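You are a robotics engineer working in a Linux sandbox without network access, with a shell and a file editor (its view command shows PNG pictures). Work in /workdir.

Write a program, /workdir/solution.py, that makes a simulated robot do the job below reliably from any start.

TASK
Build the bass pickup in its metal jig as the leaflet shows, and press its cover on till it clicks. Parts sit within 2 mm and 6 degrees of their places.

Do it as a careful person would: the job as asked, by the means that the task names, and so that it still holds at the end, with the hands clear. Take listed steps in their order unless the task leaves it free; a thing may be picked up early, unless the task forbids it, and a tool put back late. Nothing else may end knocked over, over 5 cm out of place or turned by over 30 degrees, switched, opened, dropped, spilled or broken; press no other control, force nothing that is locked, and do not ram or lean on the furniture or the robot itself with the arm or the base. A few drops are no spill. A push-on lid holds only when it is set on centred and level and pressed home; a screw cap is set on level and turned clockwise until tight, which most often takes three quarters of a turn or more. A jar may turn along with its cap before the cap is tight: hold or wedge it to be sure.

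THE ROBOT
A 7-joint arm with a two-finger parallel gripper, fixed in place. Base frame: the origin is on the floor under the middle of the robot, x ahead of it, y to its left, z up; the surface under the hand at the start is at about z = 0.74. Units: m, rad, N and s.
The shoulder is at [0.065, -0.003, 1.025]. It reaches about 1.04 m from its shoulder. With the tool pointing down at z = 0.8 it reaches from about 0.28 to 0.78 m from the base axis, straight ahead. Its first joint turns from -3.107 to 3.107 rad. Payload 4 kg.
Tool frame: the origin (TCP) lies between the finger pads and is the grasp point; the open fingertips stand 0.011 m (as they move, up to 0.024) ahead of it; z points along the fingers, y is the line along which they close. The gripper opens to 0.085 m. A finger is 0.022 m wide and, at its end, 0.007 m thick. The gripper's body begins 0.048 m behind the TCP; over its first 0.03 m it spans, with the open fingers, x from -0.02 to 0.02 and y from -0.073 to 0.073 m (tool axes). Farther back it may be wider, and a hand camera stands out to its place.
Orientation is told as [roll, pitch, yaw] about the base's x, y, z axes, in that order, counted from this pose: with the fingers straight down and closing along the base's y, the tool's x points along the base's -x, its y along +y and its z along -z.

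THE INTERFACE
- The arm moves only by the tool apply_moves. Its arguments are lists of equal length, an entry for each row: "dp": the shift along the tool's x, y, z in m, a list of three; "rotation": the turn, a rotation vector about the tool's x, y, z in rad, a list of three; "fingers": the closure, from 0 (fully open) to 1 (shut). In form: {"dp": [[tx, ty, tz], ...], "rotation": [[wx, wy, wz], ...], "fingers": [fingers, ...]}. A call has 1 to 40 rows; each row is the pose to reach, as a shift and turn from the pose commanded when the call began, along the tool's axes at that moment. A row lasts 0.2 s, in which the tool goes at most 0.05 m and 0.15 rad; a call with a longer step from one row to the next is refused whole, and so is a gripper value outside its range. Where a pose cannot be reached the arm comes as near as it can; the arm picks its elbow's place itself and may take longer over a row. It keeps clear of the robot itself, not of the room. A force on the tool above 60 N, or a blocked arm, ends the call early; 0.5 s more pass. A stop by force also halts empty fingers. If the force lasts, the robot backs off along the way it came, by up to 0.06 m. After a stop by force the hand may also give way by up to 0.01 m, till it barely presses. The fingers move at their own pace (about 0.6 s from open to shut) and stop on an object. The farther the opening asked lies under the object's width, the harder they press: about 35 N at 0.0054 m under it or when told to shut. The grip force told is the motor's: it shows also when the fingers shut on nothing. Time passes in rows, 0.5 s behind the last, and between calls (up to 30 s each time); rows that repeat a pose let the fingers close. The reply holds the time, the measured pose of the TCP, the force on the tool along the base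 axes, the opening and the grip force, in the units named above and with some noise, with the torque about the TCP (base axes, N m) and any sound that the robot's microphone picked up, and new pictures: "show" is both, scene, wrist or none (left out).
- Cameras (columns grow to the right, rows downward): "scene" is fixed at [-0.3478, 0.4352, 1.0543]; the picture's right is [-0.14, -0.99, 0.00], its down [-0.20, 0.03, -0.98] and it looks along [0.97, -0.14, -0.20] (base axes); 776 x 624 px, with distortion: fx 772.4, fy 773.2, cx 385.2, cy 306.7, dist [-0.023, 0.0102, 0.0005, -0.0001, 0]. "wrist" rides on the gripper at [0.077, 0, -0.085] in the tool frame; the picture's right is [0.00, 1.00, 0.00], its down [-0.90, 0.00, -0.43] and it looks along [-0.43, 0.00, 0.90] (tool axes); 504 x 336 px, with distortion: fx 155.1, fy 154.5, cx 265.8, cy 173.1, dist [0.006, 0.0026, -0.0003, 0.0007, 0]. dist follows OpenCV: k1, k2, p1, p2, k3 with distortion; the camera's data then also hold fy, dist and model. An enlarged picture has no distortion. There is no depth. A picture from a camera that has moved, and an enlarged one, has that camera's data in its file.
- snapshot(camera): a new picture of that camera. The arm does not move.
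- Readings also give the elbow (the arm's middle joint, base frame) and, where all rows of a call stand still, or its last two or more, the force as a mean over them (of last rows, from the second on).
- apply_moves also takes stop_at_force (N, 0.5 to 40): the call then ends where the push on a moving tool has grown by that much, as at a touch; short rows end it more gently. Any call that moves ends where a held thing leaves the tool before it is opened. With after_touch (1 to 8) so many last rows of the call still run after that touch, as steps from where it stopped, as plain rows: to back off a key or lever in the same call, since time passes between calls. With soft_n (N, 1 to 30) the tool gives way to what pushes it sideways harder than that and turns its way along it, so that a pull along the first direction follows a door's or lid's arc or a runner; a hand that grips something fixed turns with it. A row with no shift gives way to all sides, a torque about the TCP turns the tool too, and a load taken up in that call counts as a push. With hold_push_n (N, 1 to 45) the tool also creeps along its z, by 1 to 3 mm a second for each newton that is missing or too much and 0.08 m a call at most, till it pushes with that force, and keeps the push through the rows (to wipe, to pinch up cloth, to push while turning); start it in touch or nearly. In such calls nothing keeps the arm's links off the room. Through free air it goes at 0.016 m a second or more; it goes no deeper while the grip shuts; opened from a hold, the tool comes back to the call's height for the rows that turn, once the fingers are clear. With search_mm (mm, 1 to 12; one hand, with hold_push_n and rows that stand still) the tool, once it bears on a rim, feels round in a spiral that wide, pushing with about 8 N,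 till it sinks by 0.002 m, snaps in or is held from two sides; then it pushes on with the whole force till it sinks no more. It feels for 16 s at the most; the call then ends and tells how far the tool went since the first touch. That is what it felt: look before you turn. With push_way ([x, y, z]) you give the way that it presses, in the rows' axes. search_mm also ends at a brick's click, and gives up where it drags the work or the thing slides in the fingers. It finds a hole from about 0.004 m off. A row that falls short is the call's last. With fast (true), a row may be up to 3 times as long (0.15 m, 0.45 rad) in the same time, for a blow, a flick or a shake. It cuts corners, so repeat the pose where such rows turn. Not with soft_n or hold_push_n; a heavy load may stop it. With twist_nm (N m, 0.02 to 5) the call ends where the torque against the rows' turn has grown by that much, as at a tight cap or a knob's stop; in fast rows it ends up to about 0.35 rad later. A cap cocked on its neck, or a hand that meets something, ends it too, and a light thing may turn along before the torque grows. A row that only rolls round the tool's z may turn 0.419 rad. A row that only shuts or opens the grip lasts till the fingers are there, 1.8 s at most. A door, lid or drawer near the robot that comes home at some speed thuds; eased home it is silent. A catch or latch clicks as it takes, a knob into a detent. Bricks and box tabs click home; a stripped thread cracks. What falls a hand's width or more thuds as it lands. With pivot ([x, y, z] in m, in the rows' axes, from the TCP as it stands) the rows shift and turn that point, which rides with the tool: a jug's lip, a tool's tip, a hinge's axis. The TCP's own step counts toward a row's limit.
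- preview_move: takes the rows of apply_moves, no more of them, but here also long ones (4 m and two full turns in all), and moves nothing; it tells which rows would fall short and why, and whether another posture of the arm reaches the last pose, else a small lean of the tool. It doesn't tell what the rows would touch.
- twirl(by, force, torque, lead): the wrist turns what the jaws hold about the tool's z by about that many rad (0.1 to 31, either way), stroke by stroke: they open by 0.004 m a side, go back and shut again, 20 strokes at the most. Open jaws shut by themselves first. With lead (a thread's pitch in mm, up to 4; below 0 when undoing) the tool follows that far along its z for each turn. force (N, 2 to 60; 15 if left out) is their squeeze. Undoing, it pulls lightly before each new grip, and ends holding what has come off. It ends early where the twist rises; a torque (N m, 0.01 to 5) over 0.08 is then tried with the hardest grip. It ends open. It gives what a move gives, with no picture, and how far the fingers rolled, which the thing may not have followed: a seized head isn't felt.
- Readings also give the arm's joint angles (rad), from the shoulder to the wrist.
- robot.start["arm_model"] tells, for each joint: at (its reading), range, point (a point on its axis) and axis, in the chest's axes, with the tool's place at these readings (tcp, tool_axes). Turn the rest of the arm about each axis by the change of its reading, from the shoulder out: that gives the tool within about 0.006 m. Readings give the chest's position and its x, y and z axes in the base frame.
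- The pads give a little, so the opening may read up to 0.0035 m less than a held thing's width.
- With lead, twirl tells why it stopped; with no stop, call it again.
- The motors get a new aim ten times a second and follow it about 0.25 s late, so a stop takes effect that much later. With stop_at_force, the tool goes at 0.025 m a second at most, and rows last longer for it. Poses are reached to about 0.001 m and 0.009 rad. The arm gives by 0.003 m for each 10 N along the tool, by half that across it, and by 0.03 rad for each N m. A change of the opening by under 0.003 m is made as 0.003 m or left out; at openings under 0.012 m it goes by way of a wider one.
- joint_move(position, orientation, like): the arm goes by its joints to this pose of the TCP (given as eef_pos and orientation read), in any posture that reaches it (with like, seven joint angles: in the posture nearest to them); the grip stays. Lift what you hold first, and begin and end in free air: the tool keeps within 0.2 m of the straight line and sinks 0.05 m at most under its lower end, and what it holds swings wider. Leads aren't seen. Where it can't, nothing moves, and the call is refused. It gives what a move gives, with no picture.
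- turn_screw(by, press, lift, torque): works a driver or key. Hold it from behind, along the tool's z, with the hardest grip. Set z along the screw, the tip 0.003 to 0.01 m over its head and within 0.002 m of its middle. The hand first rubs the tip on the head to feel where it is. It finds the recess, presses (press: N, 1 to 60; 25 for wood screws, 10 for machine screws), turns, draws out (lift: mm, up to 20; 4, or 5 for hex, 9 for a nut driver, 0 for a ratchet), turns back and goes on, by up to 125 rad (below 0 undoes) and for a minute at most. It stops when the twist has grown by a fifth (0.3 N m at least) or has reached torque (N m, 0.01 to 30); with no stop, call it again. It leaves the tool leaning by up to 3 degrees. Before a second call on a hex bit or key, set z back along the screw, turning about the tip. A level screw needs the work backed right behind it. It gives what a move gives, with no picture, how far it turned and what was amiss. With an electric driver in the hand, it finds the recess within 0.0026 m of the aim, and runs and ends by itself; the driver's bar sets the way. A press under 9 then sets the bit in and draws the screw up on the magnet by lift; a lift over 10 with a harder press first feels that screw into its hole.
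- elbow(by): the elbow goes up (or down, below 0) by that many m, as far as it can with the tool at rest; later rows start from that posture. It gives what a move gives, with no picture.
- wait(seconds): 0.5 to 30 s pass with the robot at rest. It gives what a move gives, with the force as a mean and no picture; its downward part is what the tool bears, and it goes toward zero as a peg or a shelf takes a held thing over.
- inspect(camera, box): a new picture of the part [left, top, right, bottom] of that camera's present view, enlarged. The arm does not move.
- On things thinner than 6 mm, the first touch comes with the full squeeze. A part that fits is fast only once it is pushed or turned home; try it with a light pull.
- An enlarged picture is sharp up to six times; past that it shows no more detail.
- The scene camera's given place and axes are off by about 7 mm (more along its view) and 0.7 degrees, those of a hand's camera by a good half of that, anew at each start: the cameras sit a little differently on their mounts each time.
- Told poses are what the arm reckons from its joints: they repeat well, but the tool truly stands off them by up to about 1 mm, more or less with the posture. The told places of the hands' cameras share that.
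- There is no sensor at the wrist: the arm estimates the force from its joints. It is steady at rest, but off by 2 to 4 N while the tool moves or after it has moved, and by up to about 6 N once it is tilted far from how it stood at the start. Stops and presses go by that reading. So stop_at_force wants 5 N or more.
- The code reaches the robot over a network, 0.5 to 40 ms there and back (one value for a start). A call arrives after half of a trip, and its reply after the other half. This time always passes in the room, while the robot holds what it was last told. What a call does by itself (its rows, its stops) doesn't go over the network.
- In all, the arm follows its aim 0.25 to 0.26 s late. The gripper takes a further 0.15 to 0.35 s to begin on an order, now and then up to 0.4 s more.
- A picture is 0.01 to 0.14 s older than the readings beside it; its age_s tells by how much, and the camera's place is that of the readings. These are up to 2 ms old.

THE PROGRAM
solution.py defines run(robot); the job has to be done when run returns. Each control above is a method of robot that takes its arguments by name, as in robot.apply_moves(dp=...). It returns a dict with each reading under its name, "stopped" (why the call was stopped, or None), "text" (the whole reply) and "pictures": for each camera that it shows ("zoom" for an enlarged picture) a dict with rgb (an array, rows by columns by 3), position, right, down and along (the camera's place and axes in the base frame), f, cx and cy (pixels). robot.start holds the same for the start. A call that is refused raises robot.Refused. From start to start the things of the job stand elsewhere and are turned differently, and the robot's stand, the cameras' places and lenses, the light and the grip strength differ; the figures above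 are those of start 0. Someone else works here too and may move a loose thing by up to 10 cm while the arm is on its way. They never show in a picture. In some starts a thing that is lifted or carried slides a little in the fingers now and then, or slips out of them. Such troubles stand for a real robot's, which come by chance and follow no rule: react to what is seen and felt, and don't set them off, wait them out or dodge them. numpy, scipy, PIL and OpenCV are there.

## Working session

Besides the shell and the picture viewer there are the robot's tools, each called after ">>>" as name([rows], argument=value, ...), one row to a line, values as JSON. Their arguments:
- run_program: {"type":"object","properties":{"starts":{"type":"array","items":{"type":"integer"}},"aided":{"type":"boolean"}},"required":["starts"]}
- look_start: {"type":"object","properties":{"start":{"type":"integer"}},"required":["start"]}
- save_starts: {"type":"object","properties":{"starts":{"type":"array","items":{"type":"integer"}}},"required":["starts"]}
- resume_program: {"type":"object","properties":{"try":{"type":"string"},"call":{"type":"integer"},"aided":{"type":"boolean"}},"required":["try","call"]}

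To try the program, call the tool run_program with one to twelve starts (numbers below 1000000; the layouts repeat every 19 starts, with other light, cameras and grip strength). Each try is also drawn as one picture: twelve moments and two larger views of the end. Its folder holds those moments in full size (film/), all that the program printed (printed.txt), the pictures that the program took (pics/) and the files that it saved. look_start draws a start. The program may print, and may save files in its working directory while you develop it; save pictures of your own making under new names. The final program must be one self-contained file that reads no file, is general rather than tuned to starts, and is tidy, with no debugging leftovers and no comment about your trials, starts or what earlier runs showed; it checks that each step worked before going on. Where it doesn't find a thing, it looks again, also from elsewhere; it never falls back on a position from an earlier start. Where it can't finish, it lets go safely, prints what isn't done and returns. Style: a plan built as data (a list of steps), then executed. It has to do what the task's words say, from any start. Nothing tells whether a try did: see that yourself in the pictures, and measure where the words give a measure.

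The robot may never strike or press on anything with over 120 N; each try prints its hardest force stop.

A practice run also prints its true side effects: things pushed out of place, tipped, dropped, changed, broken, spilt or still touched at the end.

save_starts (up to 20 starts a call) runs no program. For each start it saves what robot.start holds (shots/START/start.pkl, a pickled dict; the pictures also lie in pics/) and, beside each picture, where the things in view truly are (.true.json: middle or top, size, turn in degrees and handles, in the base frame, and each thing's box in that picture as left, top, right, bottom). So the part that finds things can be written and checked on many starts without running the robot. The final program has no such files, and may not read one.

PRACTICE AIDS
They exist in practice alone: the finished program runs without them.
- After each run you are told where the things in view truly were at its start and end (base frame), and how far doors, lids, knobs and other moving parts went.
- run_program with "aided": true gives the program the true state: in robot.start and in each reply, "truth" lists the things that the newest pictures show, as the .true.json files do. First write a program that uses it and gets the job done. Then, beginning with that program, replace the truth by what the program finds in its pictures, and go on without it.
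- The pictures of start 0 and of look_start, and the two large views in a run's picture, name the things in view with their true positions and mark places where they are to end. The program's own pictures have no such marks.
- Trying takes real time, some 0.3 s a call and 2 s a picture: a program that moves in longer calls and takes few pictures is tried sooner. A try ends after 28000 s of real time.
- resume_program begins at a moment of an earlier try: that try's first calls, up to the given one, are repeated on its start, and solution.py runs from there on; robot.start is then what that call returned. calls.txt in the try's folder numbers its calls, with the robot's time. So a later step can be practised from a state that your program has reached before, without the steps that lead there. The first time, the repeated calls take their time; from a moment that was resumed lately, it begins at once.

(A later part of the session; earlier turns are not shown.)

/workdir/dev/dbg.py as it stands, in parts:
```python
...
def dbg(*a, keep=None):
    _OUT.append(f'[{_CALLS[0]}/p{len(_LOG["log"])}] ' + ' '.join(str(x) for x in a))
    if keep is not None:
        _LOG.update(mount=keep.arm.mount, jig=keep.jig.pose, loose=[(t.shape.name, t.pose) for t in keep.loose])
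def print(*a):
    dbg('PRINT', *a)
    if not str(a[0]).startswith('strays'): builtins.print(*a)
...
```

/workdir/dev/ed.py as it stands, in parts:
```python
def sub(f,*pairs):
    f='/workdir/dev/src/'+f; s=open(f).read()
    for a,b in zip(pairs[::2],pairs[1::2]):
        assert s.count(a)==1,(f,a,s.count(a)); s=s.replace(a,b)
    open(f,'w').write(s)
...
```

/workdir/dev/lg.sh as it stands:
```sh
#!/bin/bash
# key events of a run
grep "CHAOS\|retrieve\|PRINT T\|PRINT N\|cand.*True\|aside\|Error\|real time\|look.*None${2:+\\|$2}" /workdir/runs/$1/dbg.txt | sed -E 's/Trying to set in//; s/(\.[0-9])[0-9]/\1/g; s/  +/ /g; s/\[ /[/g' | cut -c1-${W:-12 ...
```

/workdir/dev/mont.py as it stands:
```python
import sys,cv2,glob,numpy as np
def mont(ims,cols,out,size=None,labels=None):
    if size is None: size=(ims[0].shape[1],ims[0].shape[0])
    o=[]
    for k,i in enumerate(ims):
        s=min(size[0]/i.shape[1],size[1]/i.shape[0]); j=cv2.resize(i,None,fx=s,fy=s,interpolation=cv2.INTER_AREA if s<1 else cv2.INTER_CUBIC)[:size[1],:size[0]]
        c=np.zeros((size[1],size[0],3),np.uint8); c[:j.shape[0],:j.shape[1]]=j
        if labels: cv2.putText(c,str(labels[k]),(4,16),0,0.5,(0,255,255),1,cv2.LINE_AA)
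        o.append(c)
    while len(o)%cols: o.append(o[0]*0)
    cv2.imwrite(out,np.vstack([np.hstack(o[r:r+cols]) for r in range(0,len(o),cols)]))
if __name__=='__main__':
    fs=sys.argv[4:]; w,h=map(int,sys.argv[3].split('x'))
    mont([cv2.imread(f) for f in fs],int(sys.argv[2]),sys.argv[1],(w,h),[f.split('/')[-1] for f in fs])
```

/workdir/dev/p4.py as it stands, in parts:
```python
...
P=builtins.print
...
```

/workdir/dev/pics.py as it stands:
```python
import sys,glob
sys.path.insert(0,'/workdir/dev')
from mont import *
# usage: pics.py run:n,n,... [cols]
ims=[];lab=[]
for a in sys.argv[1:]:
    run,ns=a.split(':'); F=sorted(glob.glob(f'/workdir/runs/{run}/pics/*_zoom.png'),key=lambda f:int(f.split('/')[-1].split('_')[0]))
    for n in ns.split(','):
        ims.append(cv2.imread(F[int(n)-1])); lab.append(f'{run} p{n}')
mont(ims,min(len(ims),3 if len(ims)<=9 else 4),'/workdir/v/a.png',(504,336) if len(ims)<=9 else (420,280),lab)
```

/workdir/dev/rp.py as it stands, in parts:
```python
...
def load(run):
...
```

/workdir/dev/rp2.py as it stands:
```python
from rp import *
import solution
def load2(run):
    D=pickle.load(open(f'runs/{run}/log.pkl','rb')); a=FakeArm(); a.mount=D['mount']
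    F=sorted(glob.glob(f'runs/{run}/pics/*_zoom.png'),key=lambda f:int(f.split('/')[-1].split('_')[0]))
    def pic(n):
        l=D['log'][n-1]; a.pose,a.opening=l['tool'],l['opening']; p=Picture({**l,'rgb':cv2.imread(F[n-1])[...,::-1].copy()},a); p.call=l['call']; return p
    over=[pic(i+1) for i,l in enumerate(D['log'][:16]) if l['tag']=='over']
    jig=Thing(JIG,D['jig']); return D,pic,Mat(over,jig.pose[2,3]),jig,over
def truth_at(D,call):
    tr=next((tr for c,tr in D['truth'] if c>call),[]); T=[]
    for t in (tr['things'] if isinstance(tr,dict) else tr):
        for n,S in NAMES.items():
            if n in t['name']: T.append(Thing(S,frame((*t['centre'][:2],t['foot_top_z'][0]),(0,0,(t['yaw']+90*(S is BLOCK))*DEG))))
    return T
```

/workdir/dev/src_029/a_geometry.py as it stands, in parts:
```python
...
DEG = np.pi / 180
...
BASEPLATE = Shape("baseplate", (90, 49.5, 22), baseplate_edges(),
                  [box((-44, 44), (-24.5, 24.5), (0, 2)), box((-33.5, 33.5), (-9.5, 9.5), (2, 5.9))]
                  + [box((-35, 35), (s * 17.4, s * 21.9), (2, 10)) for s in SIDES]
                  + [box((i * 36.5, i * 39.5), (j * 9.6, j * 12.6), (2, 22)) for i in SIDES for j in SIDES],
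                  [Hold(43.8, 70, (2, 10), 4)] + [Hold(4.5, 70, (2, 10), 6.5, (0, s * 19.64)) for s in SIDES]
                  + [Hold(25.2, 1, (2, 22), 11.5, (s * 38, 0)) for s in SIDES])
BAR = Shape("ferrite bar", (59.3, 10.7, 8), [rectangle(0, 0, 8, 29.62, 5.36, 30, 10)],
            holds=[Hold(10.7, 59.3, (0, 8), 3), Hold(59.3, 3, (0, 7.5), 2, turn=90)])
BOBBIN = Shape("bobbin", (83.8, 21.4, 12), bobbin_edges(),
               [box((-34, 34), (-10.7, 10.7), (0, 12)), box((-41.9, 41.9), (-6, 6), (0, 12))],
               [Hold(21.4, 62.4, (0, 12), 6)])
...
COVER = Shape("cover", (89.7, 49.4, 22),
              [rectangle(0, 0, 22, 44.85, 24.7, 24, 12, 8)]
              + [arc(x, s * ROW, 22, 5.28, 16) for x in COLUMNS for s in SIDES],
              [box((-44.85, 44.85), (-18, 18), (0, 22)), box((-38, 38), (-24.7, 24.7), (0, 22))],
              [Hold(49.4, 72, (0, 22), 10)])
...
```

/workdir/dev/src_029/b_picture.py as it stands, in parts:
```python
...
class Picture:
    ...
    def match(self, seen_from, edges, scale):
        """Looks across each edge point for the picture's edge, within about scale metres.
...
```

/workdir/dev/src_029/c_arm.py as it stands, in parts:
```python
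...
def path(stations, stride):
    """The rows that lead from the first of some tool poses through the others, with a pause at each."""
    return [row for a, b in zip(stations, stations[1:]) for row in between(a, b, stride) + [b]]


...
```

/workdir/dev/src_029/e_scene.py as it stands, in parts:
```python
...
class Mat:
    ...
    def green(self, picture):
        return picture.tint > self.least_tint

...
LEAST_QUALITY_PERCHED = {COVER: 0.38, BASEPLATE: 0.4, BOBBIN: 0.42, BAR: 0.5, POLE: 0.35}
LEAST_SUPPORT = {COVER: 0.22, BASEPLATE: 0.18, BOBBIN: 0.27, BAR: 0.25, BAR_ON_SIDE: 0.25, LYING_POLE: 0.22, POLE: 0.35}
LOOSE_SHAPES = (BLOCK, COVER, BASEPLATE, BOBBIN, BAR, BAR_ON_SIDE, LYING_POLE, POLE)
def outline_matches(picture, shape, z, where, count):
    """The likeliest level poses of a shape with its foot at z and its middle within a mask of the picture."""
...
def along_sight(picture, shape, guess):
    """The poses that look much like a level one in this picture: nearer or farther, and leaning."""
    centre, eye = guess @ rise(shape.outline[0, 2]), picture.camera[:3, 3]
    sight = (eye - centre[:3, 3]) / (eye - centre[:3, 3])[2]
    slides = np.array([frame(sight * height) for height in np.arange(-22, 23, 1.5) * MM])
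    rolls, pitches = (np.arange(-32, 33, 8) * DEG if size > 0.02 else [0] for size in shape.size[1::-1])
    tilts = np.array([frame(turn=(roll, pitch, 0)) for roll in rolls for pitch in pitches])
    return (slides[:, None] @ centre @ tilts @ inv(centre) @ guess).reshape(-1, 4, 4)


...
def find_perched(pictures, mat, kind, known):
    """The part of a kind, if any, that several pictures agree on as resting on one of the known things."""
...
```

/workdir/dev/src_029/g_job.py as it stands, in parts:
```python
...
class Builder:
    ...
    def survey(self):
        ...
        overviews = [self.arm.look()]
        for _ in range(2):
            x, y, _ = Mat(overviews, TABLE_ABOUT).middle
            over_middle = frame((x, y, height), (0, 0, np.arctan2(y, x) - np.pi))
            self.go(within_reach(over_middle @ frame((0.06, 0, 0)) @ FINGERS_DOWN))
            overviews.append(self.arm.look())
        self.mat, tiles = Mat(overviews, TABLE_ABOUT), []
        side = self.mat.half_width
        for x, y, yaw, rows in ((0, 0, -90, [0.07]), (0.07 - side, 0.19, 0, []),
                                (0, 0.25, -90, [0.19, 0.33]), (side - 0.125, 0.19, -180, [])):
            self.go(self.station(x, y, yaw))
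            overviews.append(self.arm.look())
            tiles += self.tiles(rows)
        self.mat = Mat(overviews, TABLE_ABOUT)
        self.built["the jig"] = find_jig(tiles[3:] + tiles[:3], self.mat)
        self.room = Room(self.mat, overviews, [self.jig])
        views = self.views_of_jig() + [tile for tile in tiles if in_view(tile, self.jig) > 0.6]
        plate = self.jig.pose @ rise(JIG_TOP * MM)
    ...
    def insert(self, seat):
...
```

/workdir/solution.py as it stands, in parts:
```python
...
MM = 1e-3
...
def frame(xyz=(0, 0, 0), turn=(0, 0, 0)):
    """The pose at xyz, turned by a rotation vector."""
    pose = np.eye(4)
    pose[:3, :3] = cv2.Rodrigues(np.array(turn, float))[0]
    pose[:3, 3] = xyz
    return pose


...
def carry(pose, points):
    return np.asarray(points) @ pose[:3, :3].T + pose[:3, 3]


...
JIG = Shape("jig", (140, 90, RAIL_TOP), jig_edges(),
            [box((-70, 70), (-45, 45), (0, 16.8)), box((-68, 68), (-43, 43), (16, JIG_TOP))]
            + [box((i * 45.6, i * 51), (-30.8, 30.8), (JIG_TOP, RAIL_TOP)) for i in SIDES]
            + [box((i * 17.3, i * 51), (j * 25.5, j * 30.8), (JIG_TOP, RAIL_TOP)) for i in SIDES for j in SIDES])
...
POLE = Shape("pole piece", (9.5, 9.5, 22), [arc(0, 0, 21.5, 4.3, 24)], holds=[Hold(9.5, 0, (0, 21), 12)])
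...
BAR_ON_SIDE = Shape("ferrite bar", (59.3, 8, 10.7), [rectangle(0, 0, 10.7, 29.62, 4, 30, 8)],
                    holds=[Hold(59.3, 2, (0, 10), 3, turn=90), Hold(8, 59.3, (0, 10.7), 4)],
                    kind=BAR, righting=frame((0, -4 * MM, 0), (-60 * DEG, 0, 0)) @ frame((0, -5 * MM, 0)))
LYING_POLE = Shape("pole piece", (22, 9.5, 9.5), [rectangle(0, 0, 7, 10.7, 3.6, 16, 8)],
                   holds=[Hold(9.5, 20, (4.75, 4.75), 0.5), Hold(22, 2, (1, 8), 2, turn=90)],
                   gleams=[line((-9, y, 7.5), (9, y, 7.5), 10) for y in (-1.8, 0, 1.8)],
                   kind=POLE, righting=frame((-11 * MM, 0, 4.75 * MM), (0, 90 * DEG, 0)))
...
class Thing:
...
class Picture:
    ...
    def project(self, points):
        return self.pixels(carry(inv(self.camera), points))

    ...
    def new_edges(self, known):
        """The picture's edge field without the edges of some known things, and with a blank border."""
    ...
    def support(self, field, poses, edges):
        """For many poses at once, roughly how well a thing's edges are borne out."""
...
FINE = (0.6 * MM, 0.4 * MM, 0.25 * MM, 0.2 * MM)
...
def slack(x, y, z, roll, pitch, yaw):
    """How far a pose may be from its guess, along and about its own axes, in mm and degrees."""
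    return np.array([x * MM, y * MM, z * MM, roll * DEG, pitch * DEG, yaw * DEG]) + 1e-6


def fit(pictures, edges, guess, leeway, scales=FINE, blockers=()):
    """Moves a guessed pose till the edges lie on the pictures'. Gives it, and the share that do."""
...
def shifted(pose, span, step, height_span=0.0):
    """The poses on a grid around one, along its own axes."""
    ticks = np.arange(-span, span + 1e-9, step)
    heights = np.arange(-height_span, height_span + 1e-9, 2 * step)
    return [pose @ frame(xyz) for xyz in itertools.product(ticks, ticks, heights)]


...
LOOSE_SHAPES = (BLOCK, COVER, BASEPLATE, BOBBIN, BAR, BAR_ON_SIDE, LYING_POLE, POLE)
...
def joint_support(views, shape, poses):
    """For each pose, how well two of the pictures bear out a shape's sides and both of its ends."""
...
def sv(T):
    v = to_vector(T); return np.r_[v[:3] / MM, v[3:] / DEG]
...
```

View /workdir/start0/pics/000_scene.png

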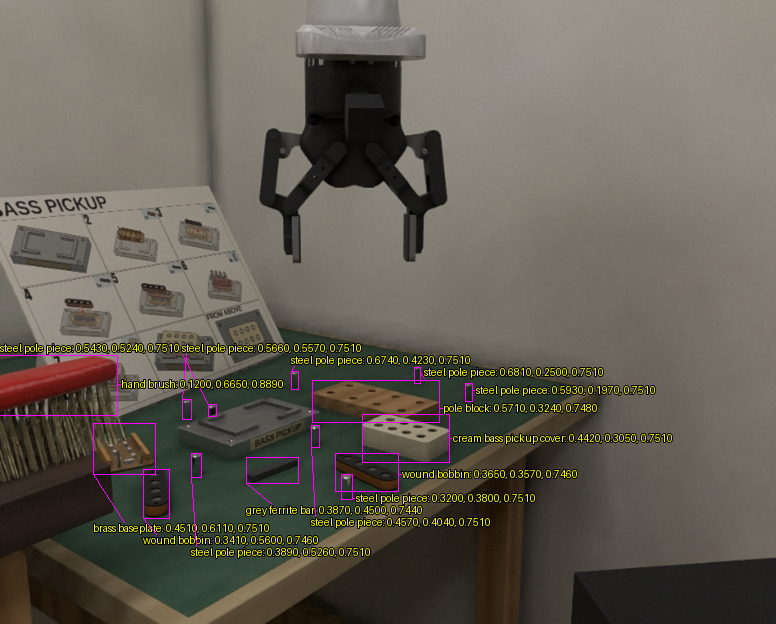

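```bash
cd /workdir && grep -v "cand\|travel" runs/029_start44/dbg.txt | grep -A22 "===== set in the cover" | cut -c1-170; python3 dev/pics.py 029_start44:91,92,93,94,95,96,97,98,99
```

```text
[399/p91] ===== set in the cover
[402/p92] look cover [385.53 121.39 740.47  -0.     0.   122.69] [0.42 0.43]
[402/p92] pick [  -0.     0.    31.2    0.  -180.     0. ] cost 0.1 open 61 slant 0
[406/p92] shut 49.3 [ 0.2 -0.7  1.5] [ 0.62 -0.25  0.19 -0.    0.    0.24]
[408/p92] CHAOS the cover [-0.9  -0.35 51.33 -0.4  -0.    0.07]
[408/p92] PRINT Trying to set in the cover: the cover left the fingers.
[410/p93] guide [ 0.14  0.21 -0.    0.   -0.   -0.02] 0.7
[410/p93] seated [ 0.3  -0.13 -3.62 -2.08  1.6  -0.89] 0.33
[410/p93] PRINT Trying to set in the cover: the cover is not seen in its seat.
[419/p96]   tone 0.83
[419/p96]   tone 0.83
[419/p96]   tone 0.82
[419/p96]   tone 0.83
[419/p96]   tone 0.82
[419/p96]   tone 0.85
[419/p96]   tone 0.84
[419/p96]   tone 0.85
[419/p96]   tone 0.88
[419/p96]   tone 0.88
[419/p96]   tone 0.84
[419/p96]   tone 0.85
[419/p96]   tone 0.85
[419/p96]   tone 0.88
```

View /workdir/v/a.png

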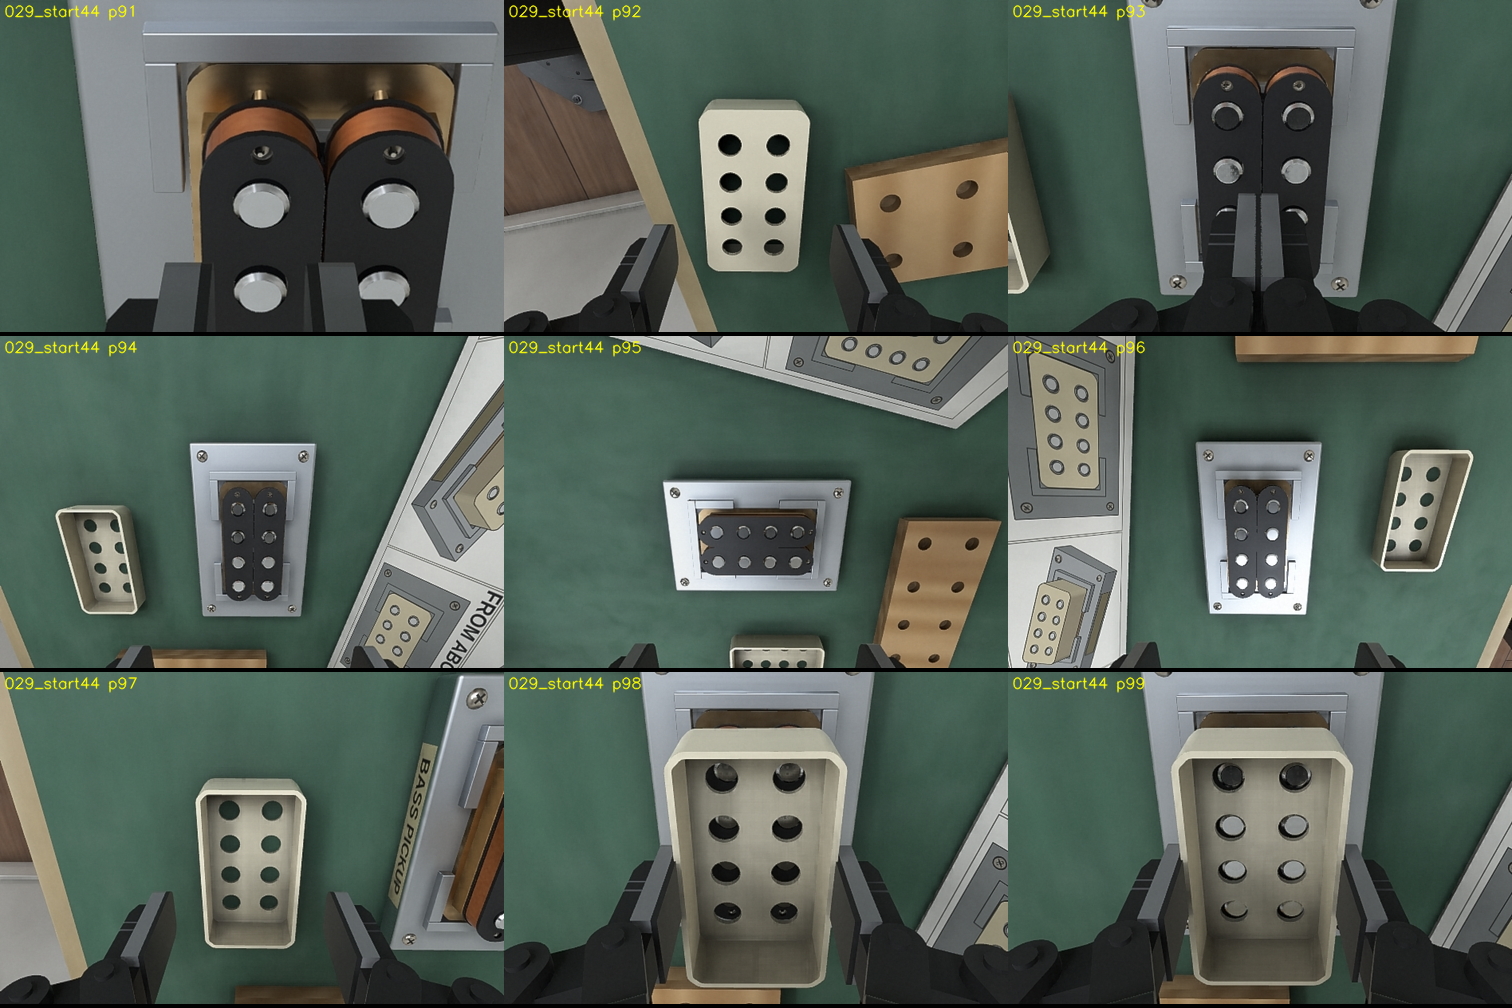

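```bash
cd /workdir && for r in 38 50 52; do echo == $r; dev/lg.sh 029_start$r | grep -v cand | tail -22 | awk '!s[substr($0,index($0,"]"))]++' | tail -9; done
```

```text
== 38
[455/p113] retrieve cover [571.1 324.3 739.5 0. 0. 45.0] None
[461/p116] retrieve cover [503.8 476. 739.5 0. 0. -44.8] None
[479/p128] retrieve cover [570.6 324.8 740.0 0. 0. 45.0] None
[503/p143] retrieve cover [570.6 324.7 740.2 -0. 0. 45.0] None
[527/p158] retrieve cover [570.8 324.5 739.6 0. 0. 45.0] None
[552/p173] retrieve cover [570.7 324.3 740.4 -0. 0. 45.0] None
[576/p188] retrieve cover [570.8 324.2 740.1 -0. 0. 45.0] None
[594/p200] PRINT Not done: set in the cover; press the cover till it clicks; take the hand away.
[594/p200] real time 2255 cpu 518
== 50
[239/p89] retrieve bobbin [535.1 289.0 739.3 0. 0. 45. ] None
[264/p104] retrieve bobbin [603.6 199.4 740.0 0. 0. 87.2] None
[270/p107] retrieve bobbin [535.5 288.6 739.2 -0. 0. 44.9] None
[295/p122] retrieve bobbin [603.2 199.6 739.5 0. -0. 87.1] None
[301/p125] retrieve bobbin [535.1 288.8 739.0 0. 0. 44.9] None
[326/p140] retrieve bobbin [603.4 199.4 739.5 -0. 0. 87.2] None
[333/p143] retrieve bobbin [535.2 288.9 739.4 0. 0. 44.9] None
[351/p155] PRINT Not done: set in the front bobbin; set in pole 1 of the rear bobbin; set in pole 2 of the rear bobbin; 
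[351/p155] real time 1415 cpu 347
== 52
[508/p166] retrieve pole piece [429.2 324.5 739.2 0. 0. 45.1] None
[532/p181] retrieve pole piece [521.3 214.2 739.3 0. -0. 145.0] None
[539/p184] retrieve pole piece [429.1 324.2 739.2 0. 0. 45.2 ] None
[563/p199] retrieve pole piece [521.1 214.2 739.5 -0. -0. 144.8] None
[570/p202] retrieve pole piece [429.1 324.3 739.1 -0. 0. 45.1] None
[594/p217] retrieve pole piece [521.4 214.1 739.1 0. -0. 144.9] None
[601/p220] retrieve pole piece [429.3 324.2 738.9 0. 0. 45.1] None
[619/p232] PRINT Not done: set in pole 4 of the front bobbin; set in the cover; press the cover till it clicks; take the
[619/p232] real time 2286 cpu 502
```

```bash
cd /workdir && for r in 38 50 52; do echo == $r; dev/lg.sh 029_start$r | grep -v cand | grep -A6 CHAOS | tail -9; done
```

```text
== 38
[380/p92] aside [691.3 315.4 739.5 0. 0. -44.8] 1.2 [-0.1 0.6 2.3]
[394/p93] aside [677.1 329.5 739.5 0. 0. -44.8] 1.4 [0.1 2.1 1.9]
[427/p98] CHAOS the cover [6.0 -12.9 51.1 -0.0 -0.1 -6.9 ]
[427/p98] PRINT the cover: the cover left the fingers.
[436/p101] retrieve cover [498.9 462.5 790.6 -0.1 -0.0 -51.8 ] None
[447/p110] PRINT the cover: no cover is where the hand can take it.
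[455/p113] retrieve cover [571.1 324.3 739.5 0. 0. 45.0] None
[461/p116] retrieve cover [503.8 476. 739.5 0. 0. -44.8] None
[472/p125] PRINT the cover: no cover is where the hand can take it.
== 50
[129/p44] PRINT the rear bobbin: the bobbin left the fingers.
[137/p47] retrieve bobbin [333.1 456.6 790.7 -0.1 -0.0 -30.0] None
[168/p52] CHAOS the front bobbin [0.7 -10.4 52.4 0.1 -0.2 0. ]
[168/p52] PRINT the front bobbin: the bobbin left the fingers.
[174/p53] PRINT the front bobbin: the front bobbin is not felt in its seat.
[183/p56] retrieve bobbin [460.5 432.3 767.9 0. 0. -45. ] None
[194/p65] PRINT the front bobbin: no bobbin is where the hand can take it.
[202/p68] retrieve bobbin [603.7 199.6 739.5 0. -0. 87.1] None
[208/p71] retrieve bobbin [535.6 288.9 739.2 0. 0. 44.9] None
== 52
[210/p61] PRINT pole 1 of the rear bobbin: pole 1 of the rear bobbin is not felt in its seat.
[218/p64] retrieve pole piece [390.3 463.0 760.4 0. 0. -44.8] None
[313/p82] CHAOS pole 1 of the front bobbin [28.2 -11.5 52.4 -0.2 0. -0.2]
[313/p82] PRINT pole 1 of the front bobbin: the pole piece left the fingers.
[319/p83] PRINT pole 1 of the front bobbin: pole 1 of the front bobbin is not felt in its seat.
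[328/p86] retrieve pole piece [374.2 447.5 760.4 0. 0. -45.0] [370.9 423.5 760.7 -0. -0. 0. ]
[401/p106] PRINT pole 4 of the front bobbin: no pole piece is where the hand can take it.
[409/p109] retrieve pole piece [521.3 213.9 739.1 0. -0. 144.9] None
[416/p112] retrieve pole piece [429.3 324.2 739.2 0. 0. 45.1] None
```

```bash
cd /workdir && python3 dev/pics.py 029_start38:99,100,101 029_start50:54,55,56 029_start52:84,86,112; grep -v "cand\|travel\|tone" runs/029_start52/dbg.txt | grep -A16 "328/p86\] retrieve" | cut -c1-150
```

```text
[328/p86] retrieve pole piece [374.22 447.5  760.46   0.     0.   -45.02] [370.93 423.53 760.75  -0.    -0.     0.  ]
[328/p86] pick [   0.     0.    36.5    0.  -180.    -0. ] cost 2.8 open 21 slant 0
[332/p86] shut 9.3 [ 0.6 -0.9  0.1] [-0.44  0.4   0.45  0.    0.    0.2 ]
[335/p87] held [ 1.22  0.2   0.14 -0.08  0.44  0.  ] 0.83
[335/p87] guide [ 0.22  0.71  0.01 -0.   -0.    0.02] 0.82
[335/p87] off [ 0.96 -0.75 31.12 -0.08  0.56 -0.32]
[337/p88] held [-0.03 -0.01  0.05 -0.03  0.06  0.  ] 0.83
[337/p88] guide [ 0.58  0.57  0.   -0.   -0.    0.  ] 0.8
[337/p88] off [-0.73 -0.11 22.09 -0.22 -0.02 -0.02]
[338/p88] lower 16.0 short 0.2 [ 0.19 -0.11] [ 0.9 -1.1 -1. ] None
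[339/p88] lower 9.0 short -0.1 [-0.23 -0.18] [ 1.3 -0.7 -0.6] None
[342/p89] guide [-0.56  0.3   0.01  0.   -0.   -0.11] 0.83
[342/p89] seated [ 0.29 -0.03  0.09  0.    0.    0.  ] 0.98
[345/p89] touch 0.09 [-2.  -2.6  5.9]
[346/p89] ===== set in pole 2 of the front bobbin
[350/p90] look pole piece [323.51 412.68 739.46   0.     0.   178.03] [-0.15 -0.32]
[350/p90] pick [  0.    0.   36.5   0.  180.   -0. ] cost 0.4 open 21 slant 0
```

View /workdir/v/a.png

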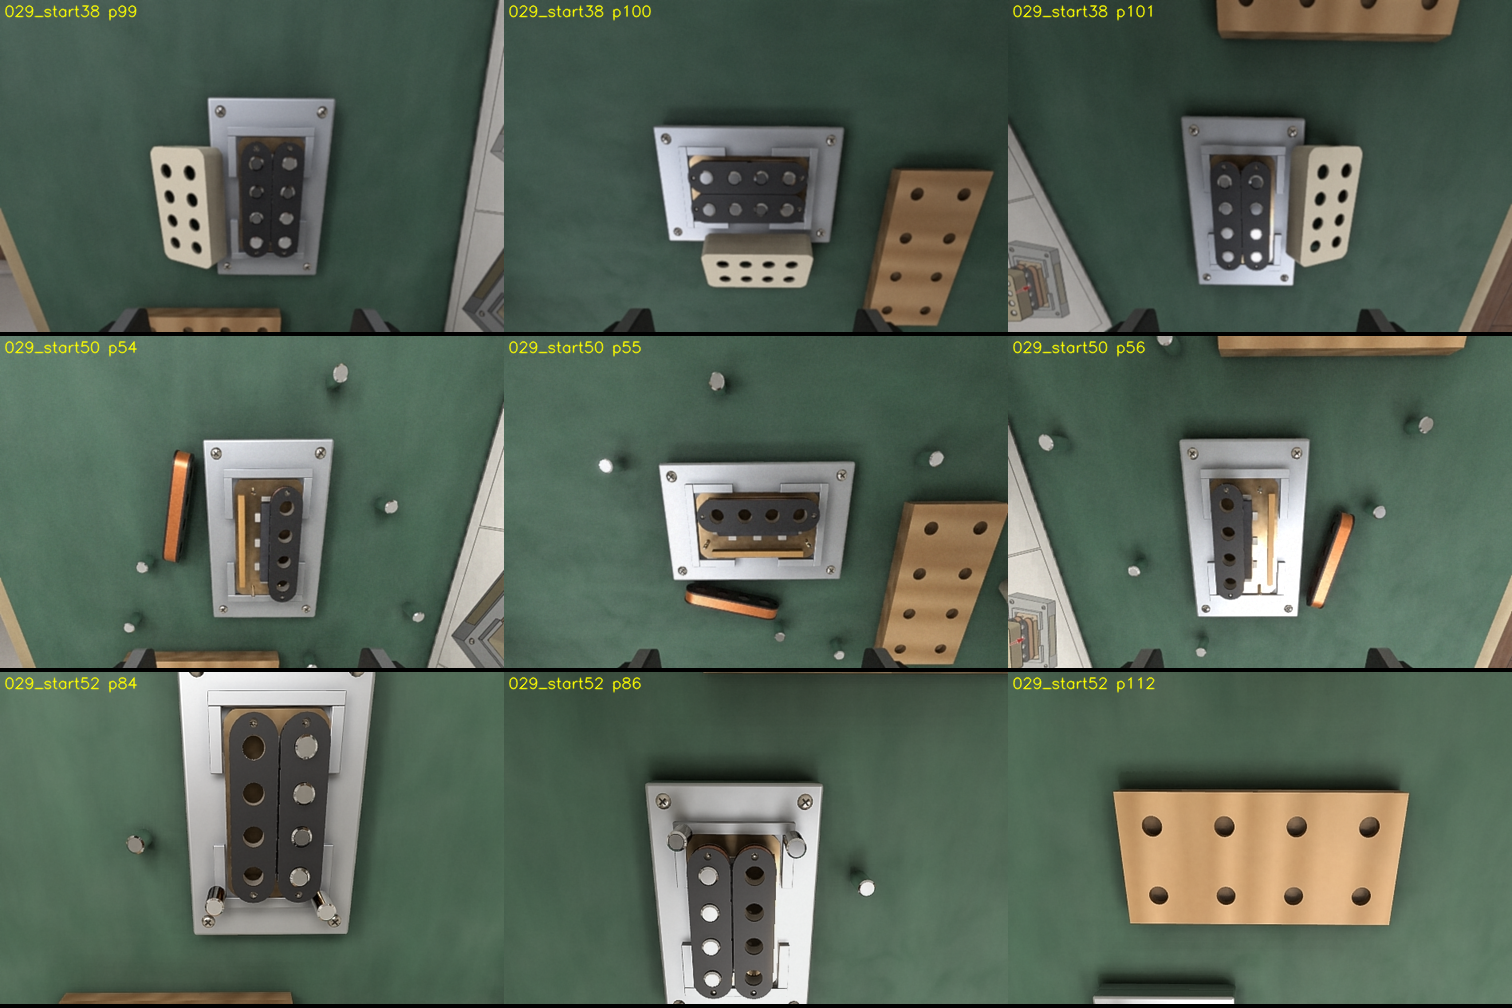

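```bash
cd /workdir && cat dev/w5.py; grep "436/p101" runs/029_start38/dbg.txt | head -12 | cut -c1-140; echo; grep "218/p64" runs/029_start52/dbg.txt | head -8| cut -c1-140; echo;  grep "409/p109" runs/029_start52/dbg.txt | head -8| cut -c1-140;  echo; grep "416/p112" runs/029_start52/dbg.txt | head -8| cut -c1-140
```

```text
from p4 import *
import solution as S
SH={s.name:s for s in (JIG,)+LOOSE_SHAPES[::-1] if s is s.kind}
for a in sys.argv[1:]:
    run,n,kind=a.split(':'); n=int(n); D,pic,mat,jig,over=load2(run); L=D['log'][n-1]
    known=[Thing(LYING_POLE if f and 'pole' in nm else BAR_ON_SIDE if f else SH[nm],p) for nm,f,p in L['things']]
    S._OUT.clear(); t=find_perched([pic(n-2),pic(n-1),pic(n)],mat,getattr(S,kind),known)
    P(a,t and sv(t.pose),[o.split()[-1] for o in S._OUT if 'tone' in o][:6])
[436/p101]   cand 0.022 0.41 0.47 [499.89 470.8  758.16   9.7   20.19 133.89] True
[436/p101]   tone 0.84
[436/p101]   cand 0.022 0.4 0.5 [499.98 470.94 758.17   9.28  19.73 133.74] True
[436/p101]   tone 0.84
[436/p101]   cand 0.022 0.4 0.41 [498.47 475.12 751.28  15.45  12.4  136.07] True
[436/p101]   tone 0.93
[436/p101]   cand 0.022 0.4 0.45 [499.15 471.16 758.55   8.01  22.06 133.73] True
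[436/p101]   tone 0.88
[436/p101]   cand 0.022 0.4 0.38 [497.36 474.89 753.36  18.1   14.91 136.2 ] True
[436/p101]   tone 0.92
[436/p101]   cand 0.022 0.39 0.64 [501.57 474.46 746.58   5.7   10.08 134.65] True
[436/p101]   tone 0.88

[218/p64] retrieve pole piece [390.32 463.03 760.46   0.     0.   -44.88] None
[218/p64] travel [0.02 0.02 0.02 0.02 0.02]

[409/p109] retrieve pole piece [521.39 213.99 739.17   0.    -0.   144.99] None
[409/p109] travel [0.02 0.02 0.02 0.02 0.02]

[416/p112] retrieve pole piece [429.36 324.27 739.26   0.     0.    45.12] None
[416/p112] travel [0.02 0.02 0.02 0.02 0.02]
```

```bash
cd /workdir && cat > dev/sl.py <<'E'
import glob,re,pickle,numpy as np
for f in sorted(glob.glob('runs/0[2-9][0-9]_start*/dbg.txt')):
    L=open(f).read().split('\n')
    if any('CHAOS' in l for l in L): continue
    try: jig=pickle.load(open(f.replace('dbg.txt','log.pkl'),'rb'))['jig']
    except Exception: continue
    for i,l in enumerate(L):
        if 'left the fingers' in l:
            pk=next((x for x in L[i::-1] if '] shut' in x),''); n=lambda x:int(re.match(r'\[(\d+)',x).group(1))
            r=next((x for x in L[i:] if 'retrieve' in x),''); m=re.findall(r'\[([^\]]*)\]',r)
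            p=np.array(m[1].split(),float)[:3]/1e3 if len(m)>1 else None
            print(f[5:16],l.split('the ')[-2][:12],'calls since shut',n(l)-n(pk), None if p is None else ((np.linalg.inv(jig)@np.r_[p,1])[:3]*1e3).round(), 'perched' if len(m)>2 else '')
E
python3 dev/sl.py
```

```text
024_start26 baseplate le calls since shut 2 [ 5.  1. 51.] perched
025_start22 cover left  calls since shut 1 [ 1. -6. 58.] 
026_start22 bobbin left  calls since shut 2 [-40. -66.  52.] 
026_start22 pole piece l calls since shut 2 [ 14. -12.  51.] 
026_start22 pole piece l calls since shut 1 [ -0. -71.  39.] 
026_start22 pole piece l calls since shut 1 [  7. -78.  56.] 
026_start37 pole piece l calls since shut 2 [ 10. -42.  50.] 
027_start37 baseplate le calls since shut 2 [-132.  -81.   52.] 
028_start57 pole piece l calls since shut 1 [-13. 101.  52.] 
028_start58 bobbin left  calls since shut 2 [-127.  -58.   49.] 
028_start61 pole piece l calls since shut 2 [ 10. -11.  21.] 
028_start62 pole piece l calls since shut 2 [171.  34.  52.] 
028_start64 bobbin left  calls since shut 1 [ -56. -116.   50.] 
028_start66 ferrite bar  calls since shut 2 [ -79. -114.   52.] 
```

```bash
cd /workdir && cat > dev/w6.py <<'E'
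from p4 import *
import solution as S
SH={s.name:s for s in (JIG,)+LOOSE_SHAPES[::-1] if s is s.kind}
def things(L): return [Thing(LYING_POLE if f and 'pole' in nm else BAR_ON_SIDE if f else SH[nm],p) for nm,f,p in L['things']]
if __name__=='__main__':
  D,pic,mat,jig,over=load2('029_start52')
  for n in (64,86,112,127,142):
    L=D['log'][n-1]
    if 'things' not in L: continue
    known=things(L); pics=[pic(n-2),pic(n-1),pic(n)]
    views=[(p,p.new_edges(known)) for p in pics]
    poses=np.array(shifted(frame((.413,.462,.763)),3*MM,.5*MM,3*MM)); sc=joint_support(views,POLE,poses); i=sc.argmax()
    P(n,sv(poses[i])[:3],sc[i].round(2),[round(float(p.support(f,poses[i:i+1],POLE.edges)[0]),2) for p,f in views],[round(float(p.support(p.new_edges([]),poses[i:i+1],POLE.edges)[0]),2) for p,f in views],[p.project(carry(poses[i],[[0,0,.022]]))[0].round() for p in pics], fit(pics,POLE.edges,poses[i],slack(1.5,1.5,1.5,0,0,4),FINE,known)[1])
E
python3 dev/w6.py; grep "retrieve" runs/029_start52/dbg.txt | sed -n '5,12p' | cut -c1-100;  python3 dev/pics.py 029_start52:62,63,64,110,111,112
```

```text
64 [412.5 461.  764. ] 0.34 [0.25, 0.38, 0.42] [0.31, 0.39, 0.57] [array([281., 240.]), array([290., 177.]), array([222., 171.])] 0.45713129937318453
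86 [413.  461.5 761. ] 0.28 [0.27, 0.27, 0.39] [0.27, 0.28, 0.48] [array([327., 240.]), array([291., 123.]), array([172., 168.])] 0.502138269066074
112 [410. 459. 760.] 0.0 [0.0, 0.0, 0.0] [0.0, 0.0, 0.0] [array([470., -77.]), array([-13.,   9.]), array([111., 381.])] 0.0
127 [410. 459. 760.] 0.0 [0.0, 0.0, 0.0] [0.0, 0.0, 0.0] [array([-34., 336.]), array([ 594., -525.]), array([-294.,  -30.])] 0.0
[218/p64] retrieve pole piece [390.32 463.03 760.46   0.     0.   -44.88] None
[328/p86] retrieve pole piece [374.22 447.5  760.46   0.     0.   -45.02] [370.93 423.53 760.75  -0.
[409/p109] retrieve pole piece [521.39 213.99 739.17   0.    -0.   144.99] None
[416/p112] retrieve pole piece [429.36 324.27 739.26   0.     0.    45.12] None
[422/p115] retrieve pole piece [361.76 475.59 739.46   0.     0.   -44.76] None
[440/p127] retrieve pole piece [521.24 214.13 739.4    0.    -0.   145.  ] None
[446/p130] retrieve pole piece [429.17 324.22 739.08   0.     0.    45.17] None
[452/p133] retrieve pole piece [361.76 475.59 739.46   0.     0.   -44.76] None
```

View /workdir/v/a.png

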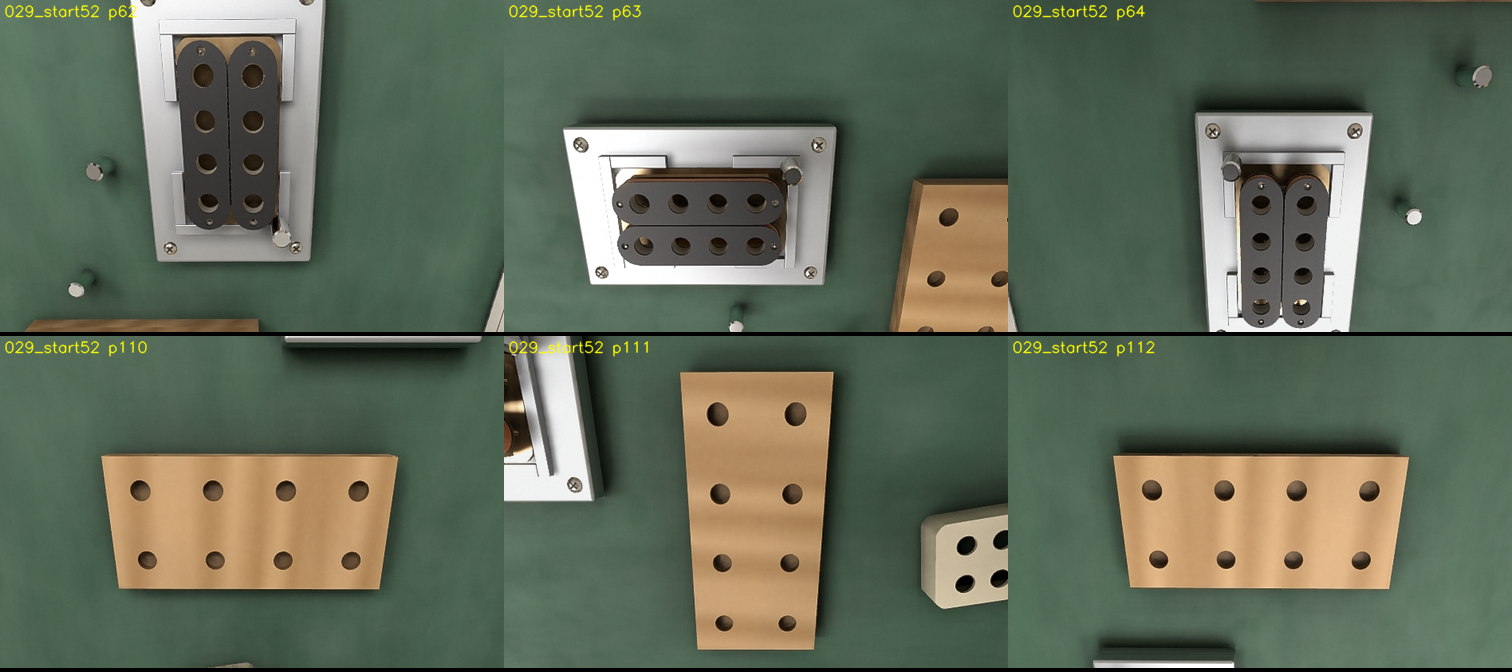

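```bash
cd /workdir && cat > dev/w7.py <<'E'
from w6 import *
import re,time
KN={'pole piece':POLE,'cover':COVER,'bobbin':BOBBIN,'ferrite bar':BAR,'baseplate':BASEPLATE}
def cases(kinds):
    for f in sorted(glob.glob('runs/0[2-9][0-9]_start*/dbg.txt')):
        run=f.split('/')[1]; R=[(int(m.group(1)),m.group(2),m.group(3)) for m in re.finditer(r'/p(\d+)\] retrieve ([a-z ]+?) \[[^\]]*\] (.*)',open(f).read()) if KN[m.group(2)] in kinds]
        if not R: continue
        D,pic,mat,jig,over=load2(run); seen=[]
        for n,k,old in R:
            L=D['log'][n-1]
            if 'things' not in L: continue
            key=(k,len(L['things']),tuple((L['tool'][:2,3]*50).round()))
            if seen.count(key)>=2: continue
            seen.append(key)
            yield run,n,KN[k],old,D,pic,mat,things(L)
def true_near(D,call,kind,p):
    tr=next((tr for c,tr in D['truth'] if c>call),None)
    if tr is None: return '?'
    tr=tr['things'] if isinstance(tr,dict) else tr
    d=[norm(np.array(t['centre'])-p)*1e3 for t in tr if kind.name in t['name']]
    return round(min(d,default=999),1)
if __name__=='__main__':
    exec(sys.argv[2]); part=int(sys.argv[3])
    for i,(run,n,kind,old,D,pic,mat,known) in enumerate(cases([getattr(S,k) for k in sys.argv[1].split(',')])):
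        if i%2!=part: continue
        S._OUT.clear(); t0=time.time(); t=find_perched([pic(n-2),pic(n-1),pic(n)],mat,kind,known)
        c=[o for o in S._OUT if 'cand' in o]
        P(run,n,kind.name[:4],'old',old[:4]!='None','new',t and (sv(t.pose)[:3].round().tolist(),c[-1].split()[2:5],'err',true_near(D,D['log'][n-1]['call'],kind,carry(t.pose,[0,0,t.shape.size[2]/2]))),'n',len(c),'t',round(time.time()-t0),flush=True)
E
for p in 0 1; do OMP_NUM_THREADS=1 python3 dev/w7.py POLE "S.LEAST_SUPPORT[POLE]=0.22" $p > v/w7_$p.txt 2>&1 & done; wait; cat v/w7_?.txt | sort | wc -l; cat v/w7_?.txt | sort | grep -v "old False new None"
```

```text
62
021_start3 111 pole old True new None n 1 t 3
021_start3 114 pole old True new None n 21 t 3
021_start3 117 pole old True new None n 0 t 3
021_start3 73 pole old True new ([551.0, 381.0, 766.0], ['0.0095', '0.25', '0.36'], 'err', np.float64(2.9)) n 2 t 3
021_start9 51 pole old True new ([415.0, 522.0, 782.0], ['0.022', '0.48', '0.61'], 'err', np.float64(1.3)) n 1 t 3
021_start9 70 pole old True new ([465.0, 379.0, 757.0], ['0.022', '0.59', '0.59'], 'err', np.float64(1.6)) n 1 t 3
021_start9 85 pole old True new None n 8 t 3
023_start4 67 pole old True new ([460.0, 339.0, 759.0], ['0.0095', '0.41', '0.52'], 'err', np.float64(0.5)) n 1 t 3
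029_start38 63 pole old True new ([603.0, 360.0, 756.0], ['0.022', '0.51', '0.57'], 'err', np.float64(0.9)) n 1 t 3
029_start42 114 pole old False new ([452.0, 360.0, 764.0], ['0.022', '0.28', '0.39'], 'err', np.float64(1.1)) n 21 t 4
029_start42 132 pole old False new ([451.0, 359.0, 764.0], ['0.022', '0.35', '0.4'], 'err', np.float64(1.4)) n 7 t 3
029_start42 65 pole old False new ([450.0, 361.0, 764.0], ['0.022', '0.35', '0.44'], 'err', np.float64(1.9)) n 1 t 3
029_start52 115 pole old False new ([413.0, 462.0, 761.0], ['0.022', '0.33', '0.47'], 'err', np.float64(1.6)) n 1 t 2
029_start52 133 pole old False new ([412.0, 461.0, 764.0], ['0.022', '0.28', '0.43'], 'err', np.float64(1.5)) n 3 t 3
029_start52 151 pole old False new ([412.0, 461.0, 762.0], ['0.022', '0.29', '0.43'], 'err', np.float64(1.3)) n 1 t 2
029_start52 64 pole old False new ([413.0, 461.0, 761.0], ['0.022', '0.35', '0.56'], 'err', np.float64(2.6)) n 1 t 2
029_start52 86 pole old True new ([371.0, 424.0, 761.0], ['0.022', '0.42', '0.61'], 'err', np.float64(2.5)) n 1 t 3
```

```bash
cd /workdir && python3 - <<'E'
import sys; sys.path.insert(0,'dev')
from ed import *
sub('e_scene.py','LYING_POLE: 0.22, POLE: 0.35}','LYING_POLE: 0.22, POLE: 0.24}',
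'''    rolls, pitches = (np.arange(-32, 33, 8) * DEG if size > 0.02 else [0] for size in shape.size[1::-1])
''','''    rolls = np.arange(-48, 49, 8) * DEG if shape.size[1] > 0.02 else [0]
    pitches = np.arange(-32, 33, 8) * DEG if shape.size[0] > 0.02 else [0]
''')
sub('g_job.py','''((0, 0, -90, [0.07]), (0.07 - side, 0.19, 0, []),
''','''((0, 0, -90, [0.07]), (0.07 - side, -0.03, 0, []), (0.07 - side, 0.19, 0, []),
''')
E
dev/build.sh; sed -i 's/D\[.log.\]\[:16\]/D["log"][:17]/' dev/rp2.py
cat > dev/w8.py <<'E'
from w6 import *
D,pic,mat,jig,over=load2('029_start38')
for n in (101,116):
    known=things(D['log'][n-1]); pics=[pic(n-2),pic(n-1),pic(n)]
    S._OUT.clear(); t=find_perched(pics,mat,COVER,known); P(n,t and sv(t.pose),len(S._OUT))
    for o in S._OUT[:6]: P(o)
    tr=next((tr for c,tr in D['truth'] if c>D['log'][n-1]['call'])); tr=tr['things'] if isinstance(tr,dict) else tr
    P([t for t in tr if 'cover' in t['name']])
    for p in pics:
        for h in (.012,.036): P([sv(g)[[0,1,5]].round().tolist() for g in outline_matches(p,COVER,mat.z+h,~mat.green(p),6)])
E
python3 dev/w8.py
```

```text
101 None 79
[0/p0]   cand 0.022 0.41 0.47 [499.89 470.8  758.16   9.7   20.19 133.89] True
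[0/p0]   tone 0.84
[0/p0]   cand 0.022 0.4 0.5 [499.98 470.94 758.17   9.28  19.73 133.74] True
[0/p0]   tone 0.84
[0/p0]   cand 0.022 0.4 0.41 [498.47 475.12 751.28  15.45  12.4  136.07] True
[0/p0]   tone 0.93
[{'name': 'cream bass pickup cover', 'centre': [0.465, 0.427, 0.761], 'size': [0.09, 0.049, 0.022], 'yaw': -45.0, 'tilt': 28, 'foot_top_z': [0.74, 0.783]}]
[[504.0, 476.0, 137.0], [467.0, 429.0, 137.0], [498.0, 481.0, 137.0], [516.0, 464.0, 134.0], [511.0, 470.0, 134.0], [488.0, 492.0, 139.0]]
[[502.0, 471.0, 137.0], [495.0, 478.0, 137.0], [471.0, 436.0, 134.0], [506.0, 478.0, 137.0], [500.0, 484.0, 137.0], [465.0, 442.0, 134.0]]
[[505.0, 477.0, 134.0], [469.0, 431.0, 137.0], [511.0, 471.0, 137.0], [491.0, 491.0, 134.0], [519.0, 463.0, 137.0], [499.0, 483.0, 137.0]]
[[512.0, 473.0, 139.0], [518.0, 468.0, 139.0], [477.0, 446.0, 137.0], [500.0, 483.0, 137.0], [484.0, 437.0, 134.0], [580.0, 366.0, 44.0]]
[[467.0, 430.0, 137.0], [503.0, 476.0, 137.0], [494.0, 485.0, 137.0], [509.0, 471.0, 134.0], [472.0, 423.0, 137.0], [521.0, 458.0, 134.0]]
[[501.0, 471.0, 137.0], [507.0, 463.0, 137.0], [509.0, 481.0, 137.0], [517.0, 473.0, 137.0], [519.0, 452.0, 137.0], [513.0, 457.0, 137.0]]
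116 None 87
[0/p0]   cand 0.022 0.39 0.37 [507.69 475.01 752.02  -8.64  -3.84 136.78] True
[0/p0]   cand 0.022 0.37 0.37 [510.27 475.59 754.83 -17.22  -7.81 136.86] True
[0/p0]   cand 0.022 0.37 0.6 [501.55 472.96 747.74   5.79  13.52 134.7 ] True
[0/p0]   tone 0.87
[0/p0]   cand 0.022 0.37 0.6 [501.5  472.42 748.15   5.86  15.69 134.41] True
[0/p0]   tone 0.87
[{'name': 'cream bass pickup cover', 'centre': [0.465, 0.427, 0.761], 'size': [0.09, 0.049, 0.022], 'yaw': -45.0, 'tilt': 28, 'foot_top_z': [0.74, 0.783]}]
[[467.0, 430.0, 137.0], [504.0, 477.0, 137.0], [510.0, 471.0, 134.0], [488.0, 494.0, 139.0], [498.0, 482.0, 137.0], [517.0, 465.0, 131.0]]
[[503.0, 473.0, 137.0], [494.0, 481.0, 137.0], [472.0, 438.0, 134.0], [507.0, 481.0, 137.0], [501.0, 487.0, 137.0], [466.0, 443.0, 134.0]]
[[505.0, 477.0, 134.0], [469.0, 431.0, 137.0], [511.0, 471.0, 137.0], [491.0, 491.0, 134.0], [519.0, 463.0, 137.0], [499.0, 483.0, 137.0]]
[[518.0, 471.0, 139.0], [484.0, 440.0, 134.0], [476.0, 447.0, 134.0], [511.0, 476.0, 134.0], [503.0, 486.0, 137.0], [583.0, 370.0, 44.0]]
[[468.0, 430.0, 137.0], [504.0, 476.0, 137.0], [510.0, 471.0, 134.0], [475.0, 421.0, 137.0], [460.0, 436.0, 137.0], [476.0, 439.0, 134.0]]
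[[508.0, 466.0, 137.0], [501.0, 472.0, 137.0], [520.0, 455.0, 137.0], [511.0, 483.0, 137.0], [519.0, 476.0, 137.0], [514.0, 461.0, 137.0]]
```

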